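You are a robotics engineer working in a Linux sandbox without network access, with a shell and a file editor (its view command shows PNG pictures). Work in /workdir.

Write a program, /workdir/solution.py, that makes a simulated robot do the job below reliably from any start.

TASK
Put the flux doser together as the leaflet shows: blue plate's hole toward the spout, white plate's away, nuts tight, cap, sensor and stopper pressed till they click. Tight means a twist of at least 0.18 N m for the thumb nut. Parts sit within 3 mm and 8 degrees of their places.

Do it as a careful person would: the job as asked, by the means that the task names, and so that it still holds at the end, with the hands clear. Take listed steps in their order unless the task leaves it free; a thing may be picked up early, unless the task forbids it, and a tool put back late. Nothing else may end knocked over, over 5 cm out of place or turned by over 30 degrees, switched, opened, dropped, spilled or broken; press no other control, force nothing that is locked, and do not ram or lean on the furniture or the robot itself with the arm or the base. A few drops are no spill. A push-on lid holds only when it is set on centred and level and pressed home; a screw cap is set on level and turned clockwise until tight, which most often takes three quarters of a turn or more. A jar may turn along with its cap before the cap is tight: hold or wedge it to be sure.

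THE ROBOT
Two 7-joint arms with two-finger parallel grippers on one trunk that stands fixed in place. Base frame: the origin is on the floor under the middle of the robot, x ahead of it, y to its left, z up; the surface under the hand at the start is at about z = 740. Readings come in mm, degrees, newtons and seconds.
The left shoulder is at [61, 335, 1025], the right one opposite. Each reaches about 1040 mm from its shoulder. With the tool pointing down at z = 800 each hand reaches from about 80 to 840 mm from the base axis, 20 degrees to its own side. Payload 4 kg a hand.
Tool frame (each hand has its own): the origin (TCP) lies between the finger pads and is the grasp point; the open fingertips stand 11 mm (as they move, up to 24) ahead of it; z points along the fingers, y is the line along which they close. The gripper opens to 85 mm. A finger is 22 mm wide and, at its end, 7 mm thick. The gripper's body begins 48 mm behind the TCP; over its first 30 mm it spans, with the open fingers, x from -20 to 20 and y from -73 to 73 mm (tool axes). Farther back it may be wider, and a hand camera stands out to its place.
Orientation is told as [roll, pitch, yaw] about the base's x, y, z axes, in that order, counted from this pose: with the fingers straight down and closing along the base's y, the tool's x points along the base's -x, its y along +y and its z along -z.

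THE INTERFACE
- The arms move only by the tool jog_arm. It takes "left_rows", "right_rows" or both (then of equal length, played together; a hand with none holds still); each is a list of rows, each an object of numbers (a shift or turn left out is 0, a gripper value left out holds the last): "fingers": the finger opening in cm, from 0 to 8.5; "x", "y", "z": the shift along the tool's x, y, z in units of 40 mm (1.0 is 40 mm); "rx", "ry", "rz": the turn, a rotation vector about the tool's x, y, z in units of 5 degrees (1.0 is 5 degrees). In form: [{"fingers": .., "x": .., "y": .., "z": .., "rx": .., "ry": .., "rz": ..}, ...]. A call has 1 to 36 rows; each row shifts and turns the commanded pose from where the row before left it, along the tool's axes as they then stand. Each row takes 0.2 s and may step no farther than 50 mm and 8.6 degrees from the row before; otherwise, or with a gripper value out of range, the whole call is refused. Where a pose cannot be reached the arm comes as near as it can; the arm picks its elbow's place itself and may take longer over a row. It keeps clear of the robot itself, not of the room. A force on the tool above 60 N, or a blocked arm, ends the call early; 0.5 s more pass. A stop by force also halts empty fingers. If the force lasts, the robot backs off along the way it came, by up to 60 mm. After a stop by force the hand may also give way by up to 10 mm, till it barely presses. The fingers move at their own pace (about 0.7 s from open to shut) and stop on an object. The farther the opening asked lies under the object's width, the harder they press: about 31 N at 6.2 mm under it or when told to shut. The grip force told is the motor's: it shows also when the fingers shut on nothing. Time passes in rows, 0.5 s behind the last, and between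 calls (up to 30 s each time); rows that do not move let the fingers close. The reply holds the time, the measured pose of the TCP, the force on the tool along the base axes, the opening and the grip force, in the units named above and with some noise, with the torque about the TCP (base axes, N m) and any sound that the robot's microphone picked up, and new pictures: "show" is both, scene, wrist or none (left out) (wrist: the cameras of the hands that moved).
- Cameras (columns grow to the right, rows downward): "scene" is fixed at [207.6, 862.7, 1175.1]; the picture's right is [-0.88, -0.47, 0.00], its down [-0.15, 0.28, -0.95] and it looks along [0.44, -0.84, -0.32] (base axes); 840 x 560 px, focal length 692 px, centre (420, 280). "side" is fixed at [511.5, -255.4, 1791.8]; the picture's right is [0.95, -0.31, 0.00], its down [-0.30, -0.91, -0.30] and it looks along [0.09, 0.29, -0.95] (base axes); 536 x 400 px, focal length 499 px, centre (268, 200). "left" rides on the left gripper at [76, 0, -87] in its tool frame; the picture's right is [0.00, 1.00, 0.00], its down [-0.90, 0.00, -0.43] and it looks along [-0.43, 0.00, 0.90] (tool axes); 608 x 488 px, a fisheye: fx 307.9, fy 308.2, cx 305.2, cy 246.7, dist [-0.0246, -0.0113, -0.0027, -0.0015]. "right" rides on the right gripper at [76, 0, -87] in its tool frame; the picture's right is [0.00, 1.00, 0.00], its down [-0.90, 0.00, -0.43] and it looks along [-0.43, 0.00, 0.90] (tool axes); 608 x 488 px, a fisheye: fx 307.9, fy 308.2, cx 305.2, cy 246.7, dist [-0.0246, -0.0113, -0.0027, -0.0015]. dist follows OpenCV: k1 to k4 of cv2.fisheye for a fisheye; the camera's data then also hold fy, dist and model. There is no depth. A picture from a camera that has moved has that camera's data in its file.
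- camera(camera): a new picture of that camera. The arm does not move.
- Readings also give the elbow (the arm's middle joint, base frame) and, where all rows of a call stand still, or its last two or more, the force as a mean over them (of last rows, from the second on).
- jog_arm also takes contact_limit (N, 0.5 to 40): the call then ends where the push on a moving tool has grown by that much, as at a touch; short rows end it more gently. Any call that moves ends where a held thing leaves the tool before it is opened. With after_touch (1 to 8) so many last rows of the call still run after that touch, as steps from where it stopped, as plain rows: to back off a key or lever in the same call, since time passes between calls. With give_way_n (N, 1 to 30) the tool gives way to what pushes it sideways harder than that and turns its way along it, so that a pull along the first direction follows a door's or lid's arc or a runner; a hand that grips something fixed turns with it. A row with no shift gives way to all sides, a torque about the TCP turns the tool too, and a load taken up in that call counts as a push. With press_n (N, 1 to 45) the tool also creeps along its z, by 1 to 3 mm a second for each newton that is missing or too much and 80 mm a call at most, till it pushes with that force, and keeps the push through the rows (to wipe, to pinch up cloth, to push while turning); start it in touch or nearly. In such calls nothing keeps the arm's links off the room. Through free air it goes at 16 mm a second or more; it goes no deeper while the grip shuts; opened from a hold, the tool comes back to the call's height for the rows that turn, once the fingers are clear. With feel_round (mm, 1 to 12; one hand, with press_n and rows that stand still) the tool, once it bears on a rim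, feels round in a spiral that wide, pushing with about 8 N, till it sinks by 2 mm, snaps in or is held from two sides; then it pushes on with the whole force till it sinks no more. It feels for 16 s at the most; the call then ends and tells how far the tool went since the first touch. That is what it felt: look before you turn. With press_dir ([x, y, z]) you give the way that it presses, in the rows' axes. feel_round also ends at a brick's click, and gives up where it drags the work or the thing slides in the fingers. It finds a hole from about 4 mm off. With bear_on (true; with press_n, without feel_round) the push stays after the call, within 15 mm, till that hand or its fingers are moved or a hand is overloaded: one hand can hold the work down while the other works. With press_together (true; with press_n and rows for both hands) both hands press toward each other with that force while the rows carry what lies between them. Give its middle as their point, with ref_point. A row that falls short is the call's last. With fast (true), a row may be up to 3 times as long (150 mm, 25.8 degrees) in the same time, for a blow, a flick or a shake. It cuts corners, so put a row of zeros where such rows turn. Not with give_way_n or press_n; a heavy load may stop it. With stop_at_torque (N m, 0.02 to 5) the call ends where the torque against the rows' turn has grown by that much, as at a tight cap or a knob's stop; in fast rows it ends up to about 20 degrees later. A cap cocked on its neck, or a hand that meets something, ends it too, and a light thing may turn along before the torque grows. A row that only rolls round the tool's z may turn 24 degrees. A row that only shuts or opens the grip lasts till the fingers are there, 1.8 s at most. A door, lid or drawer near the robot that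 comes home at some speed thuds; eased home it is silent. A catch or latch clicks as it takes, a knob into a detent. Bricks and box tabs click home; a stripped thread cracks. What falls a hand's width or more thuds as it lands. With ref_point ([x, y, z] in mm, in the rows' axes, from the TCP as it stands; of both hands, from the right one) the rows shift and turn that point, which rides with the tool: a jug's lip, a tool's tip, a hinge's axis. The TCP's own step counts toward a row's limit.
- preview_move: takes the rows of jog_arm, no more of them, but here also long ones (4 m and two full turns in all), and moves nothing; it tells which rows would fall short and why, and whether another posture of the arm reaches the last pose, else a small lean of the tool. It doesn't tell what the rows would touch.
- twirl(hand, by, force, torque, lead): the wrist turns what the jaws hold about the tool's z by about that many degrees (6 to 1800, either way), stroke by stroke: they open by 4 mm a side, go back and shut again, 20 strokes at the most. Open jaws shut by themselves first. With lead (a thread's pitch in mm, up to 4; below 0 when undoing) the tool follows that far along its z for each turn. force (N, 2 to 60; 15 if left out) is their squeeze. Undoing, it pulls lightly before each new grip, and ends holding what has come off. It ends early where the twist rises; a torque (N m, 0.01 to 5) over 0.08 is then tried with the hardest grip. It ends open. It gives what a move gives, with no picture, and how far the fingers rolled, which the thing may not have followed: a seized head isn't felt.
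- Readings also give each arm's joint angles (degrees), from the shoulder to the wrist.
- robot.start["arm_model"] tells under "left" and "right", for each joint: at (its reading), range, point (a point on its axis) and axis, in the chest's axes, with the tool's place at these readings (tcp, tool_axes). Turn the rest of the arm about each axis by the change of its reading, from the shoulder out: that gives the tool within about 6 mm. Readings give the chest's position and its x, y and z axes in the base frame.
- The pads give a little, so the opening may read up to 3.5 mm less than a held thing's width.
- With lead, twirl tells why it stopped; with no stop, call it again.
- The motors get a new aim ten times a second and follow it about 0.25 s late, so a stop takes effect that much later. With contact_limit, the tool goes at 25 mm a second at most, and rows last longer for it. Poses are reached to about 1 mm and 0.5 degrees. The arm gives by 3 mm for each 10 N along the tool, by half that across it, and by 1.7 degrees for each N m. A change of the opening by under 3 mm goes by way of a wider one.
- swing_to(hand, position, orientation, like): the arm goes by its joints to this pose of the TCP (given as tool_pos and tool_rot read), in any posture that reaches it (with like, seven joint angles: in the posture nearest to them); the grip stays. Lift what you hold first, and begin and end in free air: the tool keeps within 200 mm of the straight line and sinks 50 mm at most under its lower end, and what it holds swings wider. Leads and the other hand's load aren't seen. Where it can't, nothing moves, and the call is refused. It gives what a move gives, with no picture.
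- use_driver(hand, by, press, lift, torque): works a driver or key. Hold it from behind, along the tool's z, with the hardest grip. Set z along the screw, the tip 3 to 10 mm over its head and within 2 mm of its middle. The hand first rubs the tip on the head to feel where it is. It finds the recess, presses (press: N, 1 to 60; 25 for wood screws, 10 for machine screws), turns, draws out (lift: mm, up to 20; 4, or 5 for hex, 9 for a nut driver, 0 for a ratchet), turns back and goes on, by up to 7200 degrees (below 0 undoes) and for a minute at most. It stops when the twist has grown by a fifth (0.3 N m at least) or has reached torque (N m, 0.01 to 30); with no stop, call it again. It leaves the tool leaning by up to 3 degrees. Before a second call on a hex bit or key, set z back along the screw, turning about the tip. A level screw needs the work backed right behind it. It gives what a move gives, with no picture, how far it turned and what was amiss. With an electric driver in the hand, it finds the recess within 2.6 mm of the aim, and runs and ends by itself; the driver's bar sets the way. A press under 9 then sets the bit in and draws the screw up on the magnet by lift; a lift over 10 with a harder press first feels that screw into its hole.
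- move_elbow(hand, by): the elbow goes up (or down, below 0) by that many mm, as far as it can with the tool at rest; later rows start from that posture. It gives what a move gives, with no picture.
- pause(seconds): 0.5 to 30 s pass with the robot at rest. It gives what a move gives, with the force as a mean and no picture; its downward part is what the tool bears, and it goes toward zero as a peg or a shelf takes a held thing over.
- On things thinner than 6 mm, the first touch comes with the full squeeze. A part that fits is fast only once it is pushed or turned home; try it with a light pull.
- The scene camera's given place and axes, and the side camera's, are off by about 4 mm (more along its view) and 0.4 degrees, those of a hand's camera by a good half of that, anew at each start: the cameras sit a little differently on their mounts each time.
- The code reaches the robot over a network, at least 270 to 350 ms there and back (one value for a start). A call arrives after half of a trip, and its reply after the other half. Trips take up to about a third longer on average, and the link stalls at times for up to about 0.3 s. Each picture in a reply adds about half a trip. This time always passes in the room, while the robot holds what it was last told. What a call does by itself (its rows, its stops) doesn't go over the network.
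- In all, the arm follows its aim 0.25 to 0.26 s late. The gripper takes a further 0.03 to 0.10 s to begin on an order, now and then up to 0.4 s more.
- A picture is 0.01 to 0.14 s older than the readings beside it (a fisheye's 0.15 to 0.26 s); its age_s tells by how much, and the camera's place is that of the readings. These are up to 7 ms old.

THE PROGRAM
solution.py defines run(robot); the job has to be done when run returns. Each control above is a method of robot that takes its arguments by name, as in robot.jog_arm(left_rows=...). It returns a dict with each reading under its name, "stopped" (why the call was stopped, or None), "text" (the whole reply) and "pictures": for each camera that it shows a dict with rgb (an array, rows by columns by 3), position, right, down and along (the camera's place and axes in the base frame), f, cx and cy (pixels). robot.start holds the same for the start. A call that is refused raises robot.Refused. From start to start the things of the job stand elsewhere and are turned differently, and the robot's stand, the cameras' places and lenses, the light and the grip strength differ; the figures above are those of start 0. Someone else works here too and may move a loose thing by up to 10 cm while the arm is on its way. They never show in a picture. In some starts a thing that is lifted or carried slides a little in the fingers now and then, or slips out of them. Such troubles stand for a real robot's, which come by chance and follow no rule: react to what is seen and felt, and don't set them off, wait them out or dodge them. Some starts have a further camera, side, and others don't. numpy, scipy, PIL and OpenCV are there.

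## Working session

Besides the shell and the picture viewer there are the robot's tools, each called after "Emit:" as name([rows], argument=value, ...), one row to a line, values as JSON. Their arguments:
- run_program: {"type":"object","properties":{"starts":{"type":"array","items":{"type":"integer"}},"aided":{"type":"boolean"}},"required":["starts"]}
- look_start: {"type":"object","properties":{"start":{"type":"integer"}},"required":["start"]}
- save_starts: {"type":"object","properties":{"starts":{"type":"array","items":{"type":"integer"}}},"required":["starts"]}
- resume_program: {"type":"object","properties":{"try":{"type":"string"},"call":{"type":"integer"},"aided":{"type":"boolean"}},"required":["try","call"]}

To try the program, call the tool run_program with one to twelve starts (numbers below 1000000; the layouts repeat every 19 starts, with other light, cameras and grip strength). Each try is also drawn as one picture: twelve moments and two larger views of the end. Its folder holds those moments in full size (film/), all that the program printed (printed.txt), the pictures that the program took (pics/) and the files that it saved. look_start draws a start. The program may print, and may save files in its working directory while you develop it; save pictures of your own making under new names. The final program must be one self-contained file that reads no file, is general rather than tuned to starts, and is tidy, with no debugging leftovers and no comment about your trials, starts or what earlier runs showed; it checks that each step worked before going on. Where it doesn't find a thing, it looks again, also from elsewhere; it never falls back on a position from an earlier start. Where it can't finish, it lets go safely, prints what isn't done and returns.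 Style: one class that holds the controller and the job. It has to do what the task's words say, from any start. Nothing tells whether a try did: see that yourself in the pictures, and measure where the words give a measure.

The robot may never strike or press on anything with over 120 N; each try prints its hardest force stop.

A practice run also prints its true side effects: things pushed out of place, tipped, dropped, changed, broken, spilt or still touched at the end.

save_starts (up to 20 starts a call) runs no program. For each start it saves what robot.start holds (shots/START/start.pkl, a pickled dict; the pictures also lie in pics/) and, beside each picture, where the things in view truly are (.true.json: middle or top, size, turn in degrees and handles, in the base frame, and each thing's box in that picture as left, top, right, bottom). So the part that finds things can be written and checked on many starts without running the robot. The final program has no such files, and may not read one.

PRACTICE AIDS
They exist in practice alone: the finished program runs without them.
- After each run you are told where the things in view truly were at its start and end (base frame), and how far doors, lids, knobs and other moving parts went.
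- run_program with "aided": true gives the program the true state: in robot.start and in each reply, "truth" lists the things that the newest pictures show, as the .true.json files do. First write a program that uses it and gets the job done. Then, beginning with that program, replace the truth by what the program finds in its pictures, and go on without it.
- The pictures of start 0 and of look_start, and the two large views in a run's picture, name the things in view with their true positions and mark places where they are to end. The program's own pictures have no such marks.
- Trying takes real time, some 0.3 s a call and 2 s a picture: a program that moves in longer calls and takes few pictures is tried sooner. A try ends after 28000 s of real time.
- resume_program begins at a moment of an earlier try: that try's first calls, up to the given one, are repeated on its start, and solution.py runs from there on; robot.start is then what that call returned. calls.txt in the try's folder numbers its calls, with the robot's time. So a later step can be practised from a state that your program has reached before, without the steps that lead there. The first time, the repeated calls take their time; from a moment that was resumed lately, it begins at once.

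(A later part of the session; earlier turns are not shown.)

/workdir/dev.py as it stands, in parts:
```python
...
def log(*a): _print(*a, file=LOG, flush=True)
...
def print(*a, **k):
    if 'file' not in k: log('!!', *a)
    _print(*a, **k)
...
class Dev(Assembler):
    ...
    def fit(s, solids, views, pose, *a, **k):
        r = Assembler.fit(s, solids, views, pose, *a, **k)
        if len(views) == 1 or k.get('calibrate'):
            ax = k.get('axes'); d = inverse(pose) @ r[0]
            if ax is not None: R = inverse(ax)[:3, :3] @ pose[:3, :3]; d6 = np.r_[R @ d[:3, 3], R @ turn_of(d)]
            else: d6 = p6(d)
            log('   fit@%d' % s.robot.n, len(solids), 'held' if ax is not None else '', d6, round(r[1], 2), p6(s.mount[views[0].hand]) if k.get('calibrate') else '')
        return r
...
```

View /workdir/runs/012_start40/film.png

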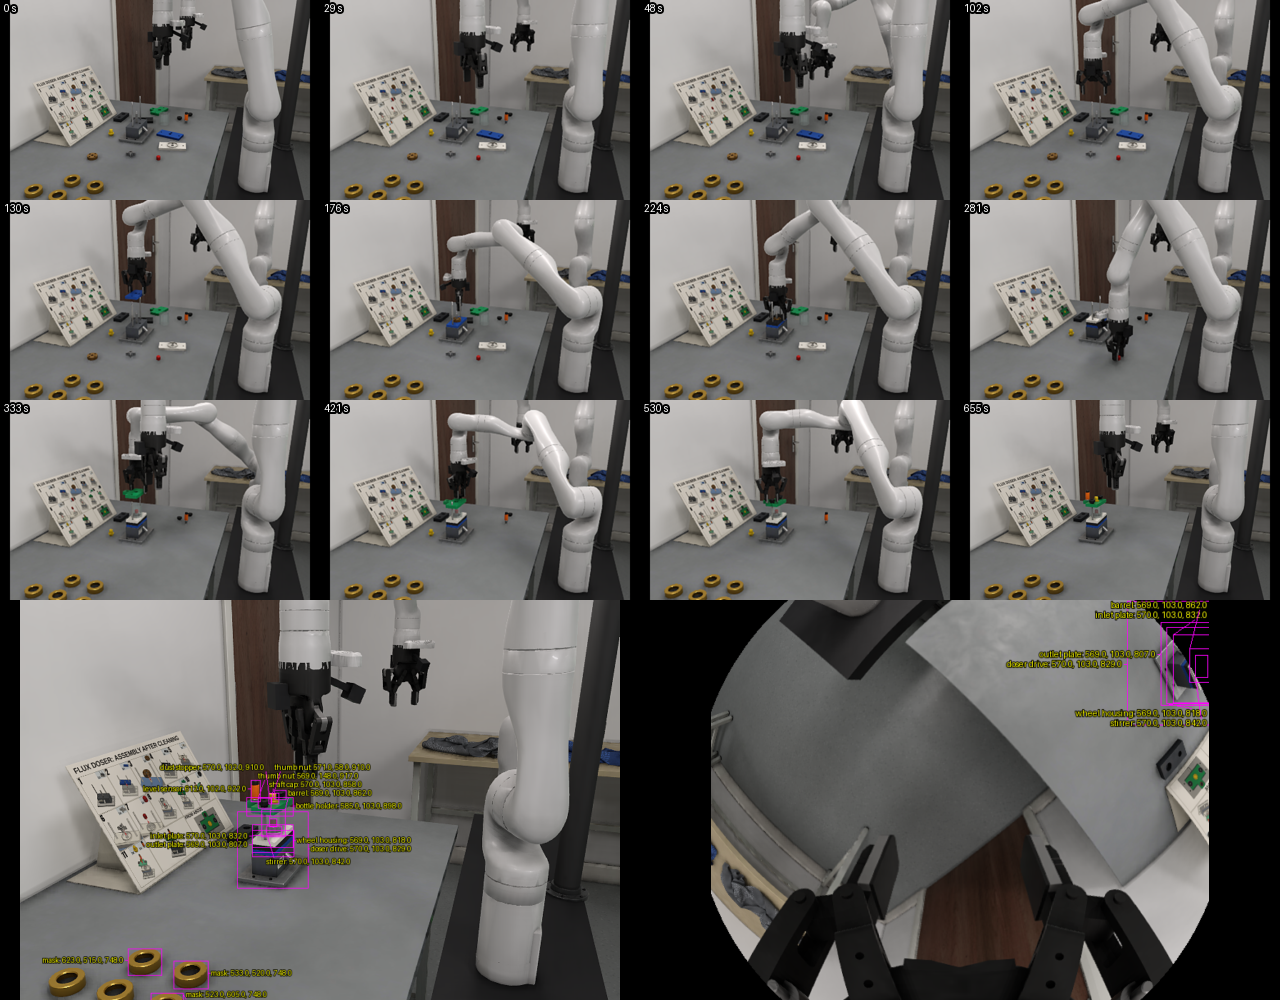

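```bash
cd /workdir; sed -n '/CHECKPOINT survey/,$p' runs/012_start40/log.txt | cut -c1-230
```

```text
CHECKPOINT survey 44
== pick blue plate 12.5 left [ 15.   0.  22.   0.   0. 180.] at [425.11  58.09 740.  ] to [569.96 103.85 802.  ]
#45 118 jog l rows=22 440.7 55.9 827.6 / -0.2 0.1 171.3 w72.5 
   fit@46 5  [ 0.04  0.87  0.    0.    0.   -0.01] 0.9 
   fit@46 5  [-0.  0.  0.  0.  0. -0.] 0.84 
#47 122 jog l rows=8 imit=5 439.5 55.4 761.5 / -0.2 0.1 170.8 w72.5 
#48 125 jog l rows=1 439.4 55.8 762.0 / 0.0 0.1 170.8 w54.1 
#49 129 jog l rows=18 569.9 89.6 953.5 / 0.1 0.2 91.1 w54.1 
   fit@50 5  [-1.29 -0.19  0.18  0.   -0.   -0.19] 0.85 
   fit@50 11  [-0.41  0.09  0.    0.    0.    0.03] 0.86 
   home [570.54  88.55 823.82   0.     0.1   91.13] held [  15.73    0.19   21.82    0.      0.1  -179.98]
#51 133 jog l rows=28 imit=7 570.9 88.2 926.2 / 0.1 0.3 91.1 w54.1 stopped in row 9 (left hand): the force on the tool changed by as much as was asked; the commanded pose now lies on the row's line, as far along as the tool got
#52 142 jog l rows=3 ss_n=10 ound=3 569.3 88.0 845.9 / -0.1 0.0 91.0 w54.1 the left tool went since the first touch: [-1.5, -0.3, -80.1]
#53 144 jog l rows=6 imit=7 569.6 87.7 823.5 / -0.2 -0.4 91.0 F 1.8 0.0 4.6 T 0.3 0.03 0.01 w54.1 
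#54 147 jog l rows=8 569.1 88.8 946.8 / -0.3 0.1 91.0 w64.5 
   fit@55 5  [ 0.18 -0.54 -0.16  0.    0.   -0.03] 0.64 
CHECKPOINT blue plate real 201 55
== pick wheel 4.6 left [ 0.   0.  24.3  0.   0.  45. ] at [650.32 349.04 740.  ] to [569.96 103.85 812.  ]
#56 153 jog l rows=21 650.4 349.9 828.8 / -0.1 -0.4 -152.9 w58.7 
   fit@57 6  [-0.19 -1.13  0.    0.    0.   -0.06] 0.89 
#58 157 jog l rows=7 imit=5 650.6 349.9 764.2 / 0.0 0.0 -153.0 w58.7 
#59 159 jog l rows=1 650.5 350.4 764.4 / 0.0 0.0 -153.4 w40.4 
#60 163 jog l rows=16 570.6 102.7 901.4 / 0.0 -0.1 136.2 w40.4 
   fit@61 6  [0.3  0.52 0.05 0.   0.   0.02] 0.74 
   fit@61 16  [ 0.33 -0.83  0.    0.    0.   -0.12] 0.73 
   home [569.55 103.33 836.35   0.     0.   135.67] held [-0.19 -0.41 24.35  0.    0.   44.71]
#62 168 jog l rows=15 imit=7 569.9 103.5 836.6 / 0.0 -0.1 135.7 w40.4 TOUCH 15
#63 170 jog l rows=7 570.4 104.4 949.5 / 0.0 -0.1 135.7 w50.6 
   fit@64 6  [ 0.29 -0.09  0.15  0.    0.   -0.11] 0.85 
CHECKPOINT wheel real 239 64
== pick housing 13.0 left [-15.   0.  22.   0.   0.   0.] at [612.2  -63.26 740.  ] to [569.96 103.85 812.  ]
#65 176 jog l rows=16 625.1 -58.6 827.0 / -0.1 0.1 -159.6 w72.1 
   fit@66 4  [-0.17  0.2   0.    0.    0.   -0.1 ] 0.77 
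#67 180 jog l rows=8 imit=5 627.0 -58.4 761.4 / 0.0 0.1 -159.1 w72.1 
#68 182 jog l rows=1 626.8 -58.0 761.9 / 0.0 0.1 -158.8 w54.0 
#69 187 jog l rows=22 569.5 88.5 954.9 / -0.1 0.1 91.6 w54.0 
   fit@70 4  [ 0.6   0.32  0.03 -0.   -0.   -0.17] 0.62 
   fit@70 4  [ 0.75  0.33  0.02  0.06 -0.81  0.02] 0.65 
   fit@70 4  [ 0.78  0.32  3.99  0.06 -0.83  0.02] 0.66 
   fit@70 4  [-2.75 -0.42  0.55  0.03  3.95  0.22] 0.33 
   fit@70 4  [-1.05  0.16 -2.83 -0.11  6.52 -0.01] 0.32 
   fit@70 4  [-3.23  0.3   2.    0.06 -0.83  0.01] 0.66 
   fit@70 4  [ 1.29  0.14  3.71  0.04 -8.96 -0.25] 0.6 
   fit@70 4  [-1.87  0.15  0.79  0.08  5.43  0.28] 0.42 
   fit@70 22  [-0.46 -0.17 -0.    0.    0.   -0.11] 0.76 
   home [570.51  88.38 833.87   0.     0.1   91.48] held [-15.95  -0.46  21.87   0.     0.1    0.51]
#71 191 jog l rows=27 imit=7 570.5 88.0 924.8 / 0.1 0.2 91.1 F -2.7 -1.1 -1.6 T -0.05 0.09 -0.02 w54.0 TOUCH 10
#72 204 jog l rows=3 ss_n=10 ound=3 570.7 87.9 845.5 / 0.1 0.2 91.2 F -3.8 -0.4 -0.2 T 0.0 0.06 0.06 w54.0 
#73 205 jog l rows=4 imit=7 570.7 87.9 836.9 / 0.0 0.2 91.1 w54.0 TOUCH 4 
#74 223 jog l rows=3 ss_n=10 ound=3 569.7 87.8 833.1 / -0.3 0.2 90.3 F 0.6 -0.2 5.5 T 0.07 0.22 0.12 w54.0 the left tool went since the first touch: [-1.2, -0.2, -0.7]
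#75 226 jog l rows=7 568.1 87.7 946.2 / -0.3 0.2 90.8 w65.0 
   fit@76 4  [-0.31 -0.7  -0.57  0.    0.   -0.4 ] 0.68 
CHECKPOINT housing real 386 76
== pick white plate 1.6 left [ 0.  0. 22.  0.  0.  0.] at [382.89 163.19 740.  ] to [569.96 103.85 824.  ]
#77 231 jog l rows=19 382.8 163.0 827.3 / -0.2 -0.2 -165.0 w72.7 
   fit@78 7  [ 0.16 -2.16  0.    0.    0.   -0.06] 0.81 
   fit@78 7  [-0.    0.01  0.    0.    0.   -0.  ] 0.78 
#79 235 jog l rows=8 imit=5 381.9 165.2 761.9 / -0.1 0.0 -165.4 w72.7 
#80 237 jog l rows=1 381.9 165.2 762.3 / 0.0 0.1 -165.5 w54.0 
#81 241 jog l rows=16 569.9 103.8 955.0 / 0.1 0.3 -89.2 w54.0 
   fit@82 7  [ 0.26  0.08  0.17 -0.    0.   -0.1 ] 0.78 
   fit@82 26  [0.37 0.07 0.   0.   0.   0.03] 0.66 
   home [569.95 103.45 846.13   0.     0.1  -89.01] held [ 0.03 -0.08 22.13  0.    0.1  -0.12]
#83 248 jog l rows=23 imit=7 570.0 103.9 847.3 / 0.2 0.4 -88.8 w54.0 TOUCH 23
#84 250 jog l rows=7 570.3 105.0 951.1 / 0.0 -0.2 -88.8 w63.7 
   fit@85 7  [0.45 0.74 0.64 0.   0.   0.07] 0.8 
CHECKPOINT white plate real 447 85
== pick stirrer 4.5 left [ 0.    0.   31.25  0.    0.   45.  ] at [518.61 282.8  740.  ] to [569.96 103.85 834.  ]
#86 256 jog l rows=22 518.2 282.9 836.2 / 0.2 -0.3 157.1 w42.7 
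   fit@87 4  [ 0.71 -0.52  0.    0.    0.   -0.26] 0.82 
#88 261 jog l rows=7 imit=5 519.1 283.4 771.3 / -0.2 0.1 157.1 w42.7 
#89 262 jog l rows=1 519.2 283.4 771.4 / -0.2 0.1 157.1 w25.6 
#90 266 jog l rows=14 570.3 103.6 909.5 / 0.0 0.3 136.4 w25.6 
   fit@91 4  [ 0.35  0.38 -0.02 -0.    0.    0.37] 0.74 
   fit@91 33  [ 0.29 -0.24 -0.    0.    0.    0.14] 0.6 
   home [570.35 102.82 865.42  -0.2    0.1  135.98] held [-0.75 -0.62 31.42 -0.2   0.1  44.75]
#92 270 jog l rows=11 imit=7 570.1 102.8 865.9 / -0.3 -0.1 135.9 w25.6 TOUCH 11
#93 273 jog l rows=6 570.4 102.5 949.8 / -0.3 0.0 135.9 w35.6 
   fit@94 4  [ 0.28 -0.07 -0.04  0.    0.    0.03] 0.77 
CHECKPOINT stirrer real 496 94
== pick cap 0.4 left [ 0.   0.  27.2  0.   0.   0. ] at [405.   276.43 740.  ] to [569.96 103.85 850.5 ]
#95 276 jog l rows=11 404.5 277.0 832.3 / 0.0 0.1 164.9 w35.6 
   fit@96 1  [ 0.08 -0.82  0.    0.    0.    0.  ] 0.88 
#97 280 jog l rows=8 imit=5 404.9 277.0 767.5 / 0.0 0.1 164.9 w35.6 
#98 282 jog l rows=1 405.0 276.9 767.8 / 0.0 0.1 164.8 w15.7 
#99 286 jog l rows=14 572.0 104.4 904.5 / 0.0 0.0 121.4 w15.7 
   fit@100 1  [ 0.3   0.35 -0.   -0.    0.   -0.  ] 0.62 
   fit@100 37  [ 0.16 -0.48 -0.    0.    0.    0.14] 0.59 
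   home [569.92 103.64 878.3    0.     0.1  121.02] held [-0.27 -0.35 27.8   0.    0.1  -0.2 ]
#101 289 jog l rows=7 imit=7 569.7 103.4 880.2 / 0.0 -0.1 120.9 w15.7 TOUCH 7 
#102 291 jog l rows=5 ss_n=16 569.9 102.8 878.7 / -0.2 0.2 120.9 F -3.4 1.7 16.1 T 0.05 0.11 -0.01 w15.7 heard: snap
#103 293 jog l rows=6 570.0 103.5 940.7 / -0.1 0.1 120.9 w25.6 
   fit@104 1  [ 0.32 -0.38  0.01  0.    0.   -0.  ] 0.66 
CHECKPOINT cap real 542 104
== pick barrel 0.4 left [ 0.    0.   46.33  0.    0.    0.  ] at [495.87 -73.65 740.  ] to [569.96 103.85 834.  ]
#105 298 jog l rows=12 495.1 -74.2 850.7 / 0.0 0.0 134.9 w70.3 
   fit@106 2  [ 0.54 -0.43  0.    0.    0.    0.  ] 0.51 
#107 302 jog l rows=7 imit=5 496.1 -72.2 786.0 / 0.0 0.0 135.0 w70.8 
#108 304 jog l rows=1 496.2 -72.3 786.3 / 0.0 0.1 134.9 w50.9 
#109 307 jog l rows=14 570.1 104.6 929.1 / 0.2 -0.1 121.2 w50.9 
   fit@110 2  [-0.62 -0.35  0.05  0.   -0.    0.  ] 0.53 
   fit@110 2  [-0.73 -0.38  0.04 -0.11  0.55  0.  ] 0.59 
   fit@110 2  [ 0.3  -0.27  1.8  -0.07 -1.56  0.  ] 0.5 
   fit@110 2  [ 0.91 -0.33  1.13 -0.11 -1.92  0.  ] 0.36 
   fit@110 2  [ 2.38  0.06 -0.6  -0.2  -1.3   0.  ] 0.35 
   fit@110 2  [-1.98 -0.15 -0.96 -0.06  2.23  0.  ] 0.44 
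   fit@110 2  [-0.59  0.04  1.06  0.07 -0.14  0.01] 0.33 
   fit@110 2  [ 0.54  0.01 -1.02  0.09 -0.66 -0.02] 0.36 
   fit@110 38  [ 0.08 -0.2  -0.    0.    0.    0.02] 0.67 
   home [569.05 104.28 880.25  -0.     0.1  121.  ] held [ 0.8   0.35 46.25 -0.    0.1  -0.1 ]
#111 312 jog l rows=12 imit=7 568.9 103.4 880.7 / -0.3 0.0 120.7 w50.9 TOUCH 12
#112 314 jog l rows=6 569.7 103.7 950.2 / -0.3 0.1 120.7 w61.2 
   fit@113 2  [ 0.16 -0.76  0.09  0.    0.    0.  ] 0.51 
CHECKPOINT barrel real 587 113
== pick holder 4.8 right [31.  0. 22.  0.  0.  0.] at [ 572.36 -224.14  740.  ] to [569.96 103.85 889.  ]
#114 319 jog l rows=15 377.6 399.6 1079.9 / 0.1 -0.1 45.2 w61.2 
#115 322 jog r rows=13 565.9 -253.8 828.0 / 0.1 0.2 -103.0 w72.5 
   fit@116 6  [0.56 1.76 0.   0.   0.   0.15] 0.75 
   fit@116 6  [-0.02  0.02  0.    0.    0.   -0.  ] 0.5 
#117 327 jog r rows=8 imit=5 566.7 -256.5 761.3 / -0.3 0.0 -102.9 w72.5 
#118 329 jog r rows=1 566.7 -255.8 761.1 / 0.0 -0.4 -102.9 w53.9 
#119 332 jog r rows=15 570.9 71.8 955.4 / -0.2 -0.3 -88.9 w53.9 
   fit@120 6  [ 0.28  0.28 -0.5   0.   -0.   -0.12] 0.73 
   fit@120 40  [ 0.  0.  0.  0.  0. -0.] 0.0 
   home [570.31  72.58 910.6   -0.    -0.4  -88.85] held [31.28 -0.24 21.6  -0.   -0.4   0.07]
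#121 336 jog r rows=11 imit=7 570.4 72.2 910.4 / 0.2 0.0 -88.9 F -0.9 -0.6 5.8 T 0.01 0.11 0.03 w53.9 
#122 339 jog r rows=5 569.7 71.8 945.8 / 0.2 -0.1 -88.9 w63.5 
   fit@123 6  [ 0.2  -0.31 -0.28  0.    0.   -0.08] 0.74 
CHECKPOINT holder real 640 123
== pick first nut 0.1 left [ 0.   0.  28.7  0.   0.   0. ] at [ 434.91 -151.16  740.  ] to [570.81  58.86 903.  ]
#124 344 jog r rows=19 379.8 -399.1 1081.3 / -0.2 -0.2 -45.1 w63.5 
#125 349 jog l rows=21 433.5 -151.7 836.2 / 0.5 0.0 134.7 w44.1 
   fit@126 3  [ 0.23 -2.24  0.    0.    0.    0.  ] 0.68 
#127 353 jog l rows=8 imit=5 437.4 -149.9 768.7 / 0.0 0.2 135.2 w44.1 
#128 355 jog l rows=1 437.4 -149.7 769.1 / -0.2 -0.2 135.2 w26.0 
#129 358 jog l rows=13 570.5 59.7 961.7 / -0.1 0.1 151.3 w25.3 
   fit@130 3  [-0.13  0.02 -0.12 -0.    0.    0.  ] 0.49 
   fit@130 3  [ 0.65  0.02 -1.58 -0.01  0.36 -0.  ] 0.62 
   fit@130 3  [ 0.96  0.02  2.1  -0.01 -0.34  0.  ] 0.63 
   fit@130 3  [-0.47  0.11  0.03 -0.01 -0.23  0.  ] 0.34 
   fit@130 3  [-0.14  0.09 -0.47 -0.02  1.61 -0.01] 0.31 
   fit@130 3  [-2.98 -0.    0.04 -0.01 -0.39  0.  ] 0.63 
   fit@130 3  [ 0.71 -0.    1.68  0.04 -5.74  0.02] 0.63 
   fit@130 3  [ 0.42 -0.03 -1.15 -0.02  5.25 -0.02] 0.53 
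   fit@130 46  [-0.33 -0.16 -0.    0.    0.    0.06] 0.59 
   home [572.21  58.25 934.05  -0.19   0.19 151.34] held [-1.78  0.09 31.05 -0.19  0.19  0.2 ]
#131 362 jog l rows=8 imit=7 572.7 56.9 946.2 / -0.1 0.1 151.2 w25.3 TOUCH 7 
#132 367 jog l rows=3 ss_n=10 ound=3 570.3 58.1 938.3 / -0.2 0.4 151.3 w25.3 the left tool went since the first touch: [-2.2, 1.0, -7.6] | stopped in row 3 (left hand): it sank and bears again, or is held from two sides; the comma
#133 369 jog l rows=4 570.8 58.7 938.1 / 0.2 0.0 151.3 w35.1 
#134 372 jog l rows=7 rque=0.12 570.4 58.2 938.0 / -0.1 0.0 9.7 F -2.2 -3.1 -0.2 T 0.0 0.01 0.0 w25.1 
#135 377 jog l rows=13 570.7 58.8 938.0 / 0.2 -0.1 -67.3 w34.9 
#136 382 jog l rows=12 rque=0.12 570.1 57.9 937.1 / -0.2 0.4 33.6 F -2.7 -1.5 0.3 T -0.04 0.03 0.05 w26.0 
#137 388 jog l rows=13 571.5 58.7 936.5 / 0.2 -0.2 -44.0 w35.2 
#138 393 jog l rows=12 rque=0.12 570.6 58.0 935.4 / 0.0 0.3 56.7 F -4.2 -1.5 0.3 T 0.0 0.07 0.05 w25.6 
#139 398 jog l rows=13 571.2 59.1 935.8 / -0.2 0.1 -20.4 w35.3 
#140 404 jog l rows=13 rque=0.12 570.4 58.1 934.1 / -0.1 0.0 57.0 F -2.4 -3.1 0.4 T -0.02 0.05 0.01 w25.3 
#141 409 jog l rows=13 570.7 58.3 934.6 / -0.1 0.1 -20.6 w34.7 
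#142 414 jog l rows=13 rque=0.12 570.7 58.1 933.0 / 0.0 0.2 57.1 F -4.3 -0.2 0.2 T -0.02 0.02 -0.01 w25.9 
#143 421 jog l rows=13 571.0 57.9 932.8 / 0.1 0.2 -20.5 w35.3 
#144 426 jog l rows=13 rque=0.12 570.6 58.3 931.6 / -0.3 0.1 56.9 F -3.5 -2.3 0.7 T -0.01 0.09 0.03 w25.5 
#145 431 jog l rows=13 570.7 58.2 931.8 / 0.1 -0.2 -20.5 w34.6 
#146 437 jog l rows=13 rque=0.12 570.2 57.3 930.4 / 0.0 0.1 56.8 F -2.9 -3.9 -0.1 T -0.01 0.12 0.0 w24.9 
#147 443 jog l rows=13 571.3 58.4 930.3 / -0.2 0.1 -20.4 w34.7 
#148 448 jog l rows=13 rque=0.12 570.6 58.1 929.3 / -0.2 -0.1 56.9 F -4.0 -2.0 0.6 T -0.05 0.02 -0.01 w25.4 
#149 454 jog l rows=13 571.0 58.6 928.6 / 0.0 0.2 -20.5 w35.2 
#150 501 twi l by=900 rque=0.28 lead=1.0 570.4 58.1 928.6 / -0.1 -0.6 -176.0 w37.9 fingers rolled: 497.0 | strokes: 5 | stopped: the twist at the wrist rose to the torque asked for
#151 502 jog l rows=3 571.0 58.2 954.2 / -0.1 -0.5 -176.0 w37.9 
   fit@152 3  [ 0.39  0.11 -0.42  0.    0.    0.  ] 0.66 
CHECKPOINT first nut real 1091 152
== pick second nut 0.1 left [ 0.   0.  28.7  0.   0.   0. ] at [ 394.9  -220.33  740.  ] to [569.11 148.85 903.  ]
#153 507 jog l rows=15 393.5 -220.1 834.2 / 0.2 -0.1 120.1 w43.9 
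   fit@154 3  [-1.63 -0.34  0.    0.    0.   -0.  ] 0.68 
#155 511 jog l rows=8 imit=5 396.9 -221.8 767.7 / -0.1 -0.1 119.9 w43.9 
#156 512 jog l rows=1 396.8 -221.9 768.4 / -0.1 -0.1 119.9 w26.0 
#157 516 jog l rows=17 570.0 149.2 960.0 / 0.1 0.1 165.8 w26.0 
   fit@158 3  [-0.24  0.27 -0.17  0.   -0.   -0.  ] 0.54 
   fit@158 3  [ 0.46  0.16 -1.36 -0.03  0.14 -0.  ] 0.62 
   fit@158 3  [ 0.62  0.16  2.46 -0.03 -0.07  0.  ] 0.62 
   fit@158 3  [-0.65  0.26 -0.18 -0.01  0.27 -0.  ] 0.32 
   fit@158 3  [ 0.25  0.18 -0.19 -0.01 -0.04  0.  ] 0.29 
   fit@158 3  [-3.31  0.16  0.39 -0.03 -0.17  0.  ] 0.62 
   fit@158 3  [ 0.41  0.17  1.77 -0.   -5.71  0.01] 0.57 
   fit@158 3  [ 0.19  0.15 -0.57 -0.    5.51 -0.01] 0.5 
   fit@158 49  [ 0.47  0.03 -0.    0.    0.   -0.  ] 0.49 
   home [569.63 148.48 931.57  -0.1   -0.1  165.98] held [-0.44 -0.22 28.57 -0.1  -0.1  -0.1 ]
#159 520 jog l rows=7 imit=7 569.2 148.1 939.9 / -0.3 -0.1 166.3 w26.0 TOUCH 7 
#160 521 jog l rows=4 568.7 149.0 939.8 / 0.1 0.1 165.8 w34.7 
#161 524 jog l rows=7 rque=0.12 569.2 148.8 940.1 / -0.3 0.0 24.6 w26.1 
#162 530 jog l rows=13 569.1 148.8 939.4 / 0.2 0.0 -52.9 w35.2 
#163 535 jog l rows=12 rque=0.12 568.5 148.8 939.8 / -0.2 0.1 47.9 F -1.5 -1.6 4.1 T -0.01 0.06 0.02 w26.1 
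#164 541 jog l rows=13 569.0 148.2 938.0 / 0.2 0.0 -29.5 w35.4 
#165 546 jog l rows=13 rque=0.12 568.8 148.2 938.1 / -0.2 0.0 48.2 F -3.1 -0.7 2.8 T 0.01 0.07 0.03 w25.8 
#166 551 jog l rows=13 569.4 148.7 936.3 / 0.1 -0.2 -29.4 w34.8 
#167 556 jog l rows=13 rque=0.12 568.8 148.5 937.1 / -0.1 0.0 47.9 F -0.5 -1.7 2.6 T -0.02 0.03 0.01 w24.8 
#168 562 jog l rows=13 568.6 148.9 935.8 / 0.0 0.2 -29.7 w35.4 
#169 567 jog l rows=13 rque=0.12 568.5 148.4 936.1 / -0.1 0.2 47.9 F -2.6 -1.0 2.7 T -0.01 0.09 0.01 w26.0 
#170 573 jog l rows=13 568.3 148.1 935.1 / 0.0 -0.2 -29.5 w35.3 
#171 579 jog l rows=13 rque=0.12 568.6 148.2 935.6 / -0.1 0.2 47.9 F -0.6 -1.2 4.9 T -0.04 0.11 0.03 w25.3 
#172 585 jog l rows=13 568.3 148.6 933.5 / 0.0 -0.2 -29.7 w35.6 
#173 590 jog l rows=12 rque=0.12 569.1 148.0 933.1 / 0.1 0.1 -168.0 w25.3 stopped in row 8 (left hand): the torque grew by the amount asked; the commanded pose is now the measured one
#174 601 twi l by=900 rque=0.28 lead=1.0 569.3 148.0 933.0 / -0.1 0.2 -172.5 w37.9 fingers rolled: 1.0 | strokes: 2 | stopped: the twist at the wrist rose to the torque asked for
#175 602 jog l rows=3 569.5 148.2 958.1 / 0.0 0.2 -172.5 w37.9 
   fit@176 3  [ 0.45  0.23 -0.05  0.    0.    0.  ] 0.29 
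CHECKPOINT second nut real 1404 176
== pick stopper 0.4 left [ 0.   0.  39.7  0.   0.   0. ] at [681.98 143.02 740.  ] to [569.96 103.85 893.  ]
#177 606 jog l rows=11 681.9 144.3 845.1 / 0.0 -0.2 165.2 w33.9 
   fit@178 3  [ 1.01 -0.45  0.    0.    0.    0.  ] 0.74 
#179 611 jog l rows=8 imit=5 681.8 142.6 778.9 / 0.0 -0.2 165.2 w33.9 
#180 612 jog l rows=1 681.5 142.6 779.0 / -0.3 0.2 165.2 w15.6 
#181 616 jog l rows=14 569.9 104.5 959.0 / 0.0 0.3 121.1 w15.6 
   fit@182 3  [-0.59 -0.1  -0.02 -0.   -0.   -0.  ] 0.34 
   fit@182 3  [-0.93 -0.12  1.23  0.02 -1.86  0.01] 0.42 
   fit@182 3  [ 2.01 -0.01  0.13  0.02 -4.66  0.02] 0.43 
   fit@182 3  [ 2.8   0.04  0.83  0.01 -4.16  0.02] 0.37 
   fit@182 3  [ 1.16 -0.04  0.22  0.01 -0.65  0.  ] 0.23 
   fit@182 3  [-2.53  0.12 -2.04 -0.02  3.97 -0.02] 0.5 
   fit@182 3  [-0.43 -0.01  1.42 -0.   -1.39  0.01] 0.47 
   fit@182 3  [-0.81 -0.16 -0.35  0.03 -0.1  -0.  ] 0.44 
   fit@182 52  [-0.26 -0.16  0.    0.    0.    0.01] 0.61 
   home [572.38  99.71 935.81  -0.29  -3.77 121.31] held [-5.1   0.06 42.81 -0.29 -3.77  0.22]
#183 619 jog l rows=7 imit=7 572.2 99.7 943.4 / -0.5 -3.8 121.2 w15.6 TOUCH 7 
#184 622 jog l rows=3 ss_n=10 ound=3 570.2 100.7 933.6 / -1.4 -3.8 121.2 w15.6 the left tool went since the first touch: [-1.9, 1.0, -9.3] | heard: snap | stopped in row 3 (left hand): it sank and bears again, or is held from two 
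#185 624 jog l rows=4 570.7 101.1 958.8 / -1.3 -3.8 121.2 w25.5 
   fit@186 3  [ 0.13 -1.19  0.09  0.    0.   -0.  ] 0.55 
CHECKPOINT stopper real 1444 186
== pick sensor 0.1 left [ 0.   0.  48.1  0.   0.   0. ] at [ 391.96 -116.92  740.  ] to [611.95 104.65 889.  ]
#187 629 jog l rows=14 391.3 -117.5 854.7 / 0.3 0.0 120.2 w36.3 
   fit@188 4  [-0.08  0.15  0.    0.    0.   -0.  ] 0.5 
#189 633 jog l rows=8 imit=5 391.8 -116.9 786.9 / -0.2 0.0 119.8 w36.3 
#190 634 jog l rows=1 392.0 -117.1 787.4 / -0.2 0.0 119.8 w17.9 
#191 638 jog l rows=15 612.5 105.2 968.8 / -0.2 0.1 151.0 w17.9 
   fit@192 4  [-0.29  0.18  0.03 -0.   -0.   -0.  ] 0.32 
   fit@192 4  [-2.31  0.21  0.55 -0.02  1.77 -0.01] 0.41 
   fit@192 4  [-0.3   0.04  1.16  0.03  0.2  -0.  ] 0.32 
   fit@192 4  [ 0.65 -0.05  0.54 -0.06 -2.27  0.01] 0.31 
   fit@192 4  [ 0.4   0.26 -0.09 -0.03 -2.07  0.01] 0.33 
   fit@192 4  [-1.18  0.19 -0.84  0.02 -0.08  0.  ] 0.33 
   fit@192 4  [ 0.35  0.14  0.17  0.01 -0.26  0.  ] 0.29 
   fit@192 4  [ 0.89  0.13  0.33 -0.02 -1.82  0.01] 0.35 
   fit@192 55  [ 0.12 -0.61 -0.    0.    0.   -0.08] 0.59 
   home [611.18 104.57 936.36  -0.2    0.   150.8 ] held [ 0.19 -0.01 47.36 -0.2   0.   -0.2 ]
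#193 643 jog l rows=9 imit=7 611.0 103.2 940.7 / -0.5 0.0 150.9 w17.9 heard: snap | TOUCH 9 
#194 645 jog l rows=4 611.9 104.1 967.1 / -0.1 -0.2 150.9 w27.7 
   fit@195 4  [ 0.46 -0.06 -0.04  0.    0.    0.  ] 0.23 
CHECKPOINT sensor real 1476 195
#196 650 jog l rows=19 379.9 401.5 1078.6 / 0.0 0.0 44.7 w27.7 
#197 654 swi l 380.1 400.0 1080.4 / 0.0 0.1 44.8 w27.7 
```

```bash
cd /workdir; cat > lg.py <<'E'
import sys,re,glob
d=glob.glob('/workdir/runs/%03d_start%s'%(int(sys.argv[1]),sys.argv[2]))[0]
a,b=(int(sys.argv[3]),int(sys.argv[4])) if len(sys.argv)>4 else (0,9999)
n=0;nf=0
for l in open(d+'/log.txt'):
    m=re.match(r'#(\d+)|   fit@(\d+)',l)
    if m: n=int(m.group(1) or m.group(2))
    if l.startswith('   fit'):
        nf+=1
        if nf>2: continue
    else: nf=0
    if a<=n<=b: print(re.sub(r'\s+',' ',l.rstrip()).replace('; the commanded pose is now the measured one','').replace('the left tool went since the first touch','went').replace('the right tool went since the first touch','went')[:220])
E
python3 lg.py 12 38 45 64; echo ...; python3 lg.py 12 38 113 136; echo ...;  python3 lg.py 12 38 146 156; echo ...; python3 lg.py 12 38 170 225
```

```text
#45 121 jog l rows=23 783.8 404.6 830.8 / -0.3 7.8 154.4 w72.3
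 fit@46 5 [-1.05 -0.89 0. 0. 0. -1.31] 0.91
 fit@46 5 [ 0.03 -0. 0. 0. 0. -0.01] 0.85
#47 125 jog l rows=8 imit=5 784.2 403.3 762.4 / -0.1 8.2 152.4 w72.3
#48 127 jog l rows=1 784.5 403.4 763.0 / -0.2 8.2 152.4 w53.9
#49 133 jog l rows=21 425.0 232.6 794.8 / 0.3 8.0 149.6 w53.9
 fit@50 5 [-0.75 -0.54 -0.79 -0.01 -0. 0.05] 0.87
#51 137 jog l rows=11 imit=3 426.1 234.6 763.3 / -0.6 8.3 149.5 w53.9 stopped in row 11 (left hand): the force on the tool changed by as much as was asked; the commanded pose now lies on the row's line, as far along as t
#52 139 jog l rows=6 426.3 234.7 828.7 / -0.6 8.3 149.4 w64.4
== pick blue plate 13.2 right [ 15. 0. 22. 0. 0. 180.] at [440. 225. 740.] to [618.36 -35.8 802. ]
#53 144 jog l rows=18 378.6 400.5 1079.2 / -0.1 -0.1 45.2 w64.8
#54 151 jog r rows=27 452.4 217.9 828.2 / 0.2 0.0 150.1 w72.4
 fit@55 5 [ 0.43 0.91 0. 0. 0. -0.17] 0.87
 fit@55 5 [ 0.04 0.01 0. 0. 0. -0.01] 0.82
#56 155 jog r rows=8 imit=5 453.1 218.3 761.1 / -0.2 -0.1 149.9 w72.1
#57 157 jog r rows=1 453.6 218.4 761.7 / -0.3 -0.2 149.8 w53.9
#58 162 jog r rows=23 615.8 -20.9 954.8 / -0.3 -0.4 -78.9 w53.9
 fit@59 5 [-0.57 0.23 -0.37 -0. 0. -0.14] 0.72
 fit@59 11 [-0.05 -0.3 0. 0. 0. 0.12] 0.82
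 home [615.95 -20.81 824.07 -0.3 -0.2 -78.38] held [ 15.22 -0.32 22.07 -0.3 -0.2 -179.89]
#60 166 jog r rows=28 imit=7 615.9 -20.3 924.5 / -0.2 -0.5 -78.1 w53.9 TOUCH 9
#61 179 jog r rows=3 ss_n=10 ound=3 615.5 -21.0 844.7 / -0.4 0.0 -78.1 w53.9
#62 181 jog r rows=5 imit=7 615.3 -20.7 826.3 / -0.2 0.0 -78.0 w53.9 TOUCH 5
#63 184 jog r rows=8 614.5 -20.2 950.3 / 0.0 -0.4 -78.5 w64.7
 fit@64 5 [-0.33 0.63 -0.19 0. 0. 0.35] 0.55
CHECKPOINT blue plate real 258 64
== pick wheel 4.8 left [ 0. 0. 24.3 0. 0. 45. ] at [588.99 371.67 740. ] to [618.36 -35.8 812. ]
...
 fit@113 1 [-0.03 -0.27 0.02 0. 0. -0. ] 0.72
CHECKPOINT cap real 548 113
== pick barrel 17.6 right [ 5.6 0. 48.57 0. 16. 0. ] at [ 834.19 -195.38 740. ] to [ 725. -210. 740.]
#114 323 jog l rows=19 378.9 400.4 1079.4 / 0.1 0.1 45.2 w26.5
#115 330 jog r rows=25 828.5 -197.7 853.2 / 0.1 15.9 -165.1 w70.5
 fit@116 2 [0.47 0.58 0. 0. 0. 0. ] 0.32
!! Trouble: the barrel is not where it was.
#117 332 jog r rows=4 828.7 -197.3 853.5 / 0.1 16.0 -165.1 w76.3
#118 337 jog r rows=20 734.2 -213.4 965.3 / 0.0 0.0 -79.7 w84.9
 fit@119 2 [ 1.43 -1.4 0. 0. 0. 0. ] 0.65
== pick barrel 17.2 right [ 5.6 0. 48.57 0. 16. 0. ] at [ 831.62 -194.78 740. ] to [ 725. -210. 740.]
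#120 344 jog r rows=20 826.1 -196.5 852.7 / -0.1 16.1 -165.1 w70.5
 fit@121 2 [-0.47 0.01 0. 0. 0. 0. ] 0.58
#122 348 jog r rows=7 imit=5 826.8 -195.9 789.0 / -0.1 16.1 -165.1 w70.5
#123 350 jog r rows=1 826.6 -195.8 789.0 / 0.0 16.1 -165.1 w51.7
#124 354 jog r rows=15 720.5 -212.4 818.8 / -0.1 16.0 -165.0 w51.7
 fit@125 2 [-0.2 0.55 0.1 -0. -0. -0. ] 0.5
 fit@125 2 [-0.09 0.75 -1.45 0.03 0.36 -0.01] 0.58
#126 358 jog r rows=10 imit=3 719.2 -210.3 789.1 / -0.1 16.0 -165.0 w51.7 TOUCH 10
#127 361 jog r rows=6 719.7 -211.0 854.9 / -0.1 16.0 -165.0 w62.6
== pick barrel 0.5 right [ 0. 0. 46.33 0. 0. 0. ] at [ 725. -210. 740.] to [618.36 -35.8 834. ]
#128 363 jog r rows=6 724.1 -209.0 850.5 / 0.0 0.1 -165.1 w70.1
 fit@129 2 [-0.15 -0.55 0. 0. 0. 0. ] 0.56
#130 367 jog r rows=7 imit=5 725.0 -209.9 785.6 / 0.0 0.0 -165.1 w70.1
#131 369 jog r rows=1 725.1 -209.8 786.1 / 0.0 0.0 -165.1 w51.2
#132 373 jog r rows=15 617.8 -35.9 927.4 / -0.1 -0.2 -108.5 w51.2
 fit@133 2 [ 0.24 0.13 0.3 0. 0. -0. ] 0.52
 fit@133 2 [-0.1 0.32 0.48 0.26 0.34 -0. ] 0.58
 home [ 618.4 -36.06 879.8 0. 0. -108.85] held [-0.24 -0.13 45.8 -0. 0. -0.1 ]
#134 378 jog r rows=11 imit=7 618.8 -36.5 880.6 / 0.2 0.2 -109.1 w51.2 TOUCH 11
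#135 380 jog r rows=6 619.2 -35.8 950.3 / 0.2 0.2 -109.1 w61.2
 fit@136 2 [-0.61 0.45 0.04 0. 0. 0. ] 0.48
CHECKPOINT barrel real 659 136
== pick holder 4.0 left [31. 0. 22. 0. 0. 0.] at [ 369.24 -156.98 740. ] to [618.36 -35.8 889. ]
...
 fit@146 6 [-0.38 0.11 -0.78 0. 0. -0.17] 0.74
CHECKPOINT holder real 717 146
== pick first nut 0.1 right [ 0. 0. 28.7 0. 0. 0. ] at [ 628.11 -286.98 740. ] to [609.47 8.31 903. ]
#147 413 jog l rows=18 380.9 400.9 1079.3 / -0.1 0.0 44.7 w63.6
#148 418 jog r rows=24 628.8 -286.9 832.7 / -0.1 -0.2 179.8 w44.3
 fit@149 3 [ 2.06 -1.21 0. 0. 0. 0. ] 0.67
#150 422 jog r rows=7 imit=5 625.9 -286.3 768.5 / 0.3 0.0 179.9 w44.3
#151 424 jog r rows=1 626.2 -286.2 769.0 / 0.3 0.1 179.9 w25.0
#152 428 jog r rows=15 607.0 6.8 963.5 / -0.1 0.3 -153.5 w25.0
 fit@153 3 [ 0.02 -0.07 -0.05 0. -0. 0. ] 0.44
 fit@153 3 [-0.12 0.28 -0.84 0.01 4.98 0.03] 0.66
 home [ 611.02 9.42 935.04 0.29 1.15 -153.69] held [-1.85 -0.5 32.04 0.29 1.15 -0.09]
#154 431 jog r rows=8 imit=7 611.1 10.7 946.1 / 0.4 0.9 -153.5 w25.0 TOUCH 7
#155 436 jog r rows=3 ss_n=10 ound=3 609.4 8.8 938.3 / 0.2 1.5 -153.5 w25.0 went: [-2.1, -1.8, -7.8] | stopped in row 3 (right hand): it sank and bears again, or is held from two sides
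#156 438 jog r rows=4 609.8 7.8 937.8 / 0.0 -0.1 -153.6 w35.3
...
#170 517 jog r rows=13 610.3 8.2 930.5 / 0.1 -0.2 10.9 w34.7
#171 523 jog r rows=13 rque=0.12 609.5 9.0 929.4 / 0.0 0.2 88.5 F 3.0 2.3 0.3 T 0.05 -0.03 0.01 w26.1
#172 528 jog r rows=13 609.5 8.2 929.1 / 0.1 -0.1 11.1 w35.2
#173 576 twi r by=900 rque=0.28 lead=1.0 609.9 8.6 927.5 / -0.1 0.0 -172.5 w37.9 fingers rolled: 503.0 | strokes: 5 | stopped: the twist at the wrist rose to the torque asked for
#174 578 jog r rows=3 609.8 8.4 953.2 / -0.1 0.0 -172.5 w37.9
 fit@175 3 [-0.28 -0.68 -0.1 0. 0. -0. ] 0.46
CHECKPOINT first nut real 1182 175
== pick second nut 1.1 right [ 0. 0. 28.7 0. 0. 0. ] at [558.19 147.98 740. ] to [627.26 -79.91 903. ]
#176 582 jog r rows=13 558.9 148.2 833.3 / 0.0 -0.3 -134.9 w44.1
 fit@177 3 [ 1.73 -0.87 0. 0. 0. 0. ] 0.74
#178 586 jog r rows=7 imit=5 556.1 147.4 768.3 / 0.0 0.2 -134.9 w44.1
#179 588 jog r rows=1 556.5 147.9 768.8 / 0.0 0.2 -134.9 w0.1
!! Trouble: the fingers missed the second nut.
#180 591 jog r rows=8 555.4 147.0 835.0 / 0.0 0.2 -134.9 w6.3
#181 596 jog r rows=22 377.6 -399.1 1079.1 / 0.0 -0.2 -45.4 w6.3
#182 599 swi r 379.8 -400.1 1080.1 / 0.0 -0.2 -44.9 w6.3
#183 603 jog l rows=14 558.3 147.5 964.8 / 0.1 0.1 69.4 w84.9
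 fit@184 3 [ 0.43 -0.78 0. 0. 0. 0. ] 0.83
== pick second nut 0.1 right [ 0. 0. 28.7 0. 0. 0. ] at [512.63 71.2 740. ] to [627.26 -79.91 903. ]
#185 608 jog l rows=13 379.7 400.5 1079.6 / -0.2 -0.2 45.1 w84.9
#186 613 jog r rows=21 513.2 71.8 834.2 / -0.1 0.0 -135.2 w43.9
 fit@187 3 [ 0.06 -0.15 0. 0. 0. 0. ] 0.77
#188 618 jog r rows=8 imit=5 512.5 70.0 768.7 / -0.1 0.0 -135.2 w43.9
#189 619 jog r rows=1 512.5 70.1 768.9 / -0.1 0.0 -134.7 w25.0
#190 623 jog r rows=14 625.7 -80.4 961.2 / -0.1 0.0 -153.6 w25.0
 fit@191 3 [-0.07 0.04 -0.07 0. -0. -0. ] 0.43
 fit@191 3 [-0.14 0.37 -0.82 -0.03 4.78 -0.01] 0.63
 home [ 627.6 -79.76 934.77 -0.09 1.06 -153.48] held [-0.68 -0.44 31.77 -0.09 1.06 0.3 ]
#192 626 jog r rows=7 imit=7 627.3 -79.9 944.9 / -0.2 1.0 -153.5 w25.0 TOUCH 7
#193 637 jog r rows=3 ss_n=10 ound=3 625.0 -80.7 940.8 / 0.0 2.3 -153.7 w25.0 went: [-1.9, -0.8, -3.8] | stopped in row 3 (right hand): it sank and bears again, or is held from two sides
#194 639 jog r rows=4 626.8 -79.9 941.2 / 0.1 0.0 -153.6 w35.2
#195 643 jog r rows=7 rque=0.12 627.3 -79.5 941.7 / 0.0 -0.1 65.1 F 2.1 2.5 3.3 T 0.0 -0.02 0.01 w25.0
#196 648 jog r rows=13 627.3 -80.2 940.4 / 0.1 0.0 -12.3 w34.9
#197 654 jog r rows=12 rque=0.12 627.6 -79.8 940.3 / 0.1 0.1 88.8 F 0.3 0.2 3.3 T -0.03 0.01 0.02 w26.0
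#198 659 jog r rows=13 626.8 -80.1 938.3 / 0.1 -0.1 11.4 w35.2
#199 665 jog r rows=13 rque=0.12 627.4 -80.2 938.8 / 0.0 -0.1 88.9 w25.5
#200 670 jog r rows=13 627.3 -80.7 937.6 / 0.3 0.0 11.0 w34.6
#201 676 jog r rows=13 rque=0.12 626.9 -80.4 937.7 / 0.1 -0.1 89.0 F 0.5 -0.8 3.6 T -0.01 -0.02 0.04 w25.6
#202 682 jog r rows=13 626.3 -80.1 936.4 / 0.2 -0.2 11.5 w34.8
#203 687 jog r rows=13 rque=0.12 626.6 -80.9 936.5 / 0.1 0.2 88.9 w25.6
#204 693 jog r rows=13 626.6 -80.1 935.1 / 0.1 -0.1 11.2 w34.8
#205 698 jog r rows=13 rque=0.12 627.2 -80.4 935.5 / 0.1 0.3 88.9 F -1.0 -0.2 4.8 T -0.07 0.02 0.02 w25.5
#206 705 jog r rows=13 627.0 -80.3 934.0 / 0.2 0.1 11.1 w34.9
#207 712 jog r rows=13 rque=0.12 627.7 -80.7 935.2 / 0.0 0.1 88.9 F 1.4 -1.0 5.5 T -0.05 0.04 0.06 w25.0
#208 718 jog r rows=13 627.5 -80.6 932.7 / 0.0 0.0 11.2 w35.3
#209 720 jog r rows=13 rque=0.12 628.3 -80.0 934.0 / -0.2 -0.1 -10.0 F 0.9 0.4 2.3 T 0.0 -0.01 0.02 w25.3 stopped in row 3 (right hand): the torque grew by the amount asked
#210 782 twi r by=900 rque=0.28 lead=1.0 628.5 -79.6 939.3 / -0.2 -0.2 169.8 w38.4 fingers rolled: 900.0 | strokes: 6
#211 844 twi r by=900 rque=0.28 lead=1.0 627.7 -80.1 941.2 / 0.1 0.0 29.4 w38.7 fingers rolled: 860.0 | strokes: 6
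#212 917 twi r by=900 rque=0.28 lead=1.0 627.3 -80.2 942.9 / -0.4 -0.8 29.1 w39.1 fingers rolled: 900.0 | strokes: 6
#213 989 twi r by=900 rque=0.28 lead=1.0 626.9 -80.9 947.8 / -0.9 -0.3 28.2 w38.3 fingers rolled: 900.0 | strokes: 6
!! Trouble: the second nut does not get tight.
#214 991 jog r rows=4 626.8 -80.7 955.1 / -1.0 -0.3 28.2 w44.2
#215 999 jog r rows=36 412.6 -359.7 955.1 / 0.1 0.0 -81.5 w44.2
#216 1002 jog r rows=7 380.6 -400.7 1080.8 / 0.1 0.1 -44.9 w44.2
#217 1005 jog l rows=15 512.0 72.1 964.2 / -0.1 -0.2 59.9 w84.9
 fit@218 3 [-0.79 -1.48 0. 0. 0. 0. ] 0.2
#219 1013 jog l rows=28 512.8 71.1 965.7 / -0.1 -0.3 -120.3 w84.9
#221 1021 jog l rows=32 430.9 341.1 985.5 / -0.1 -0.2 34.8 w84.9
#223 1025 jog l rows=10 619.5 369.8 983.8 / 0.0 0.2 34.9 w84.9
#225 1028 jog l rows=9 769.9 380.8 1030.8 / 0.3 -20.1 34.9 w84.9
```

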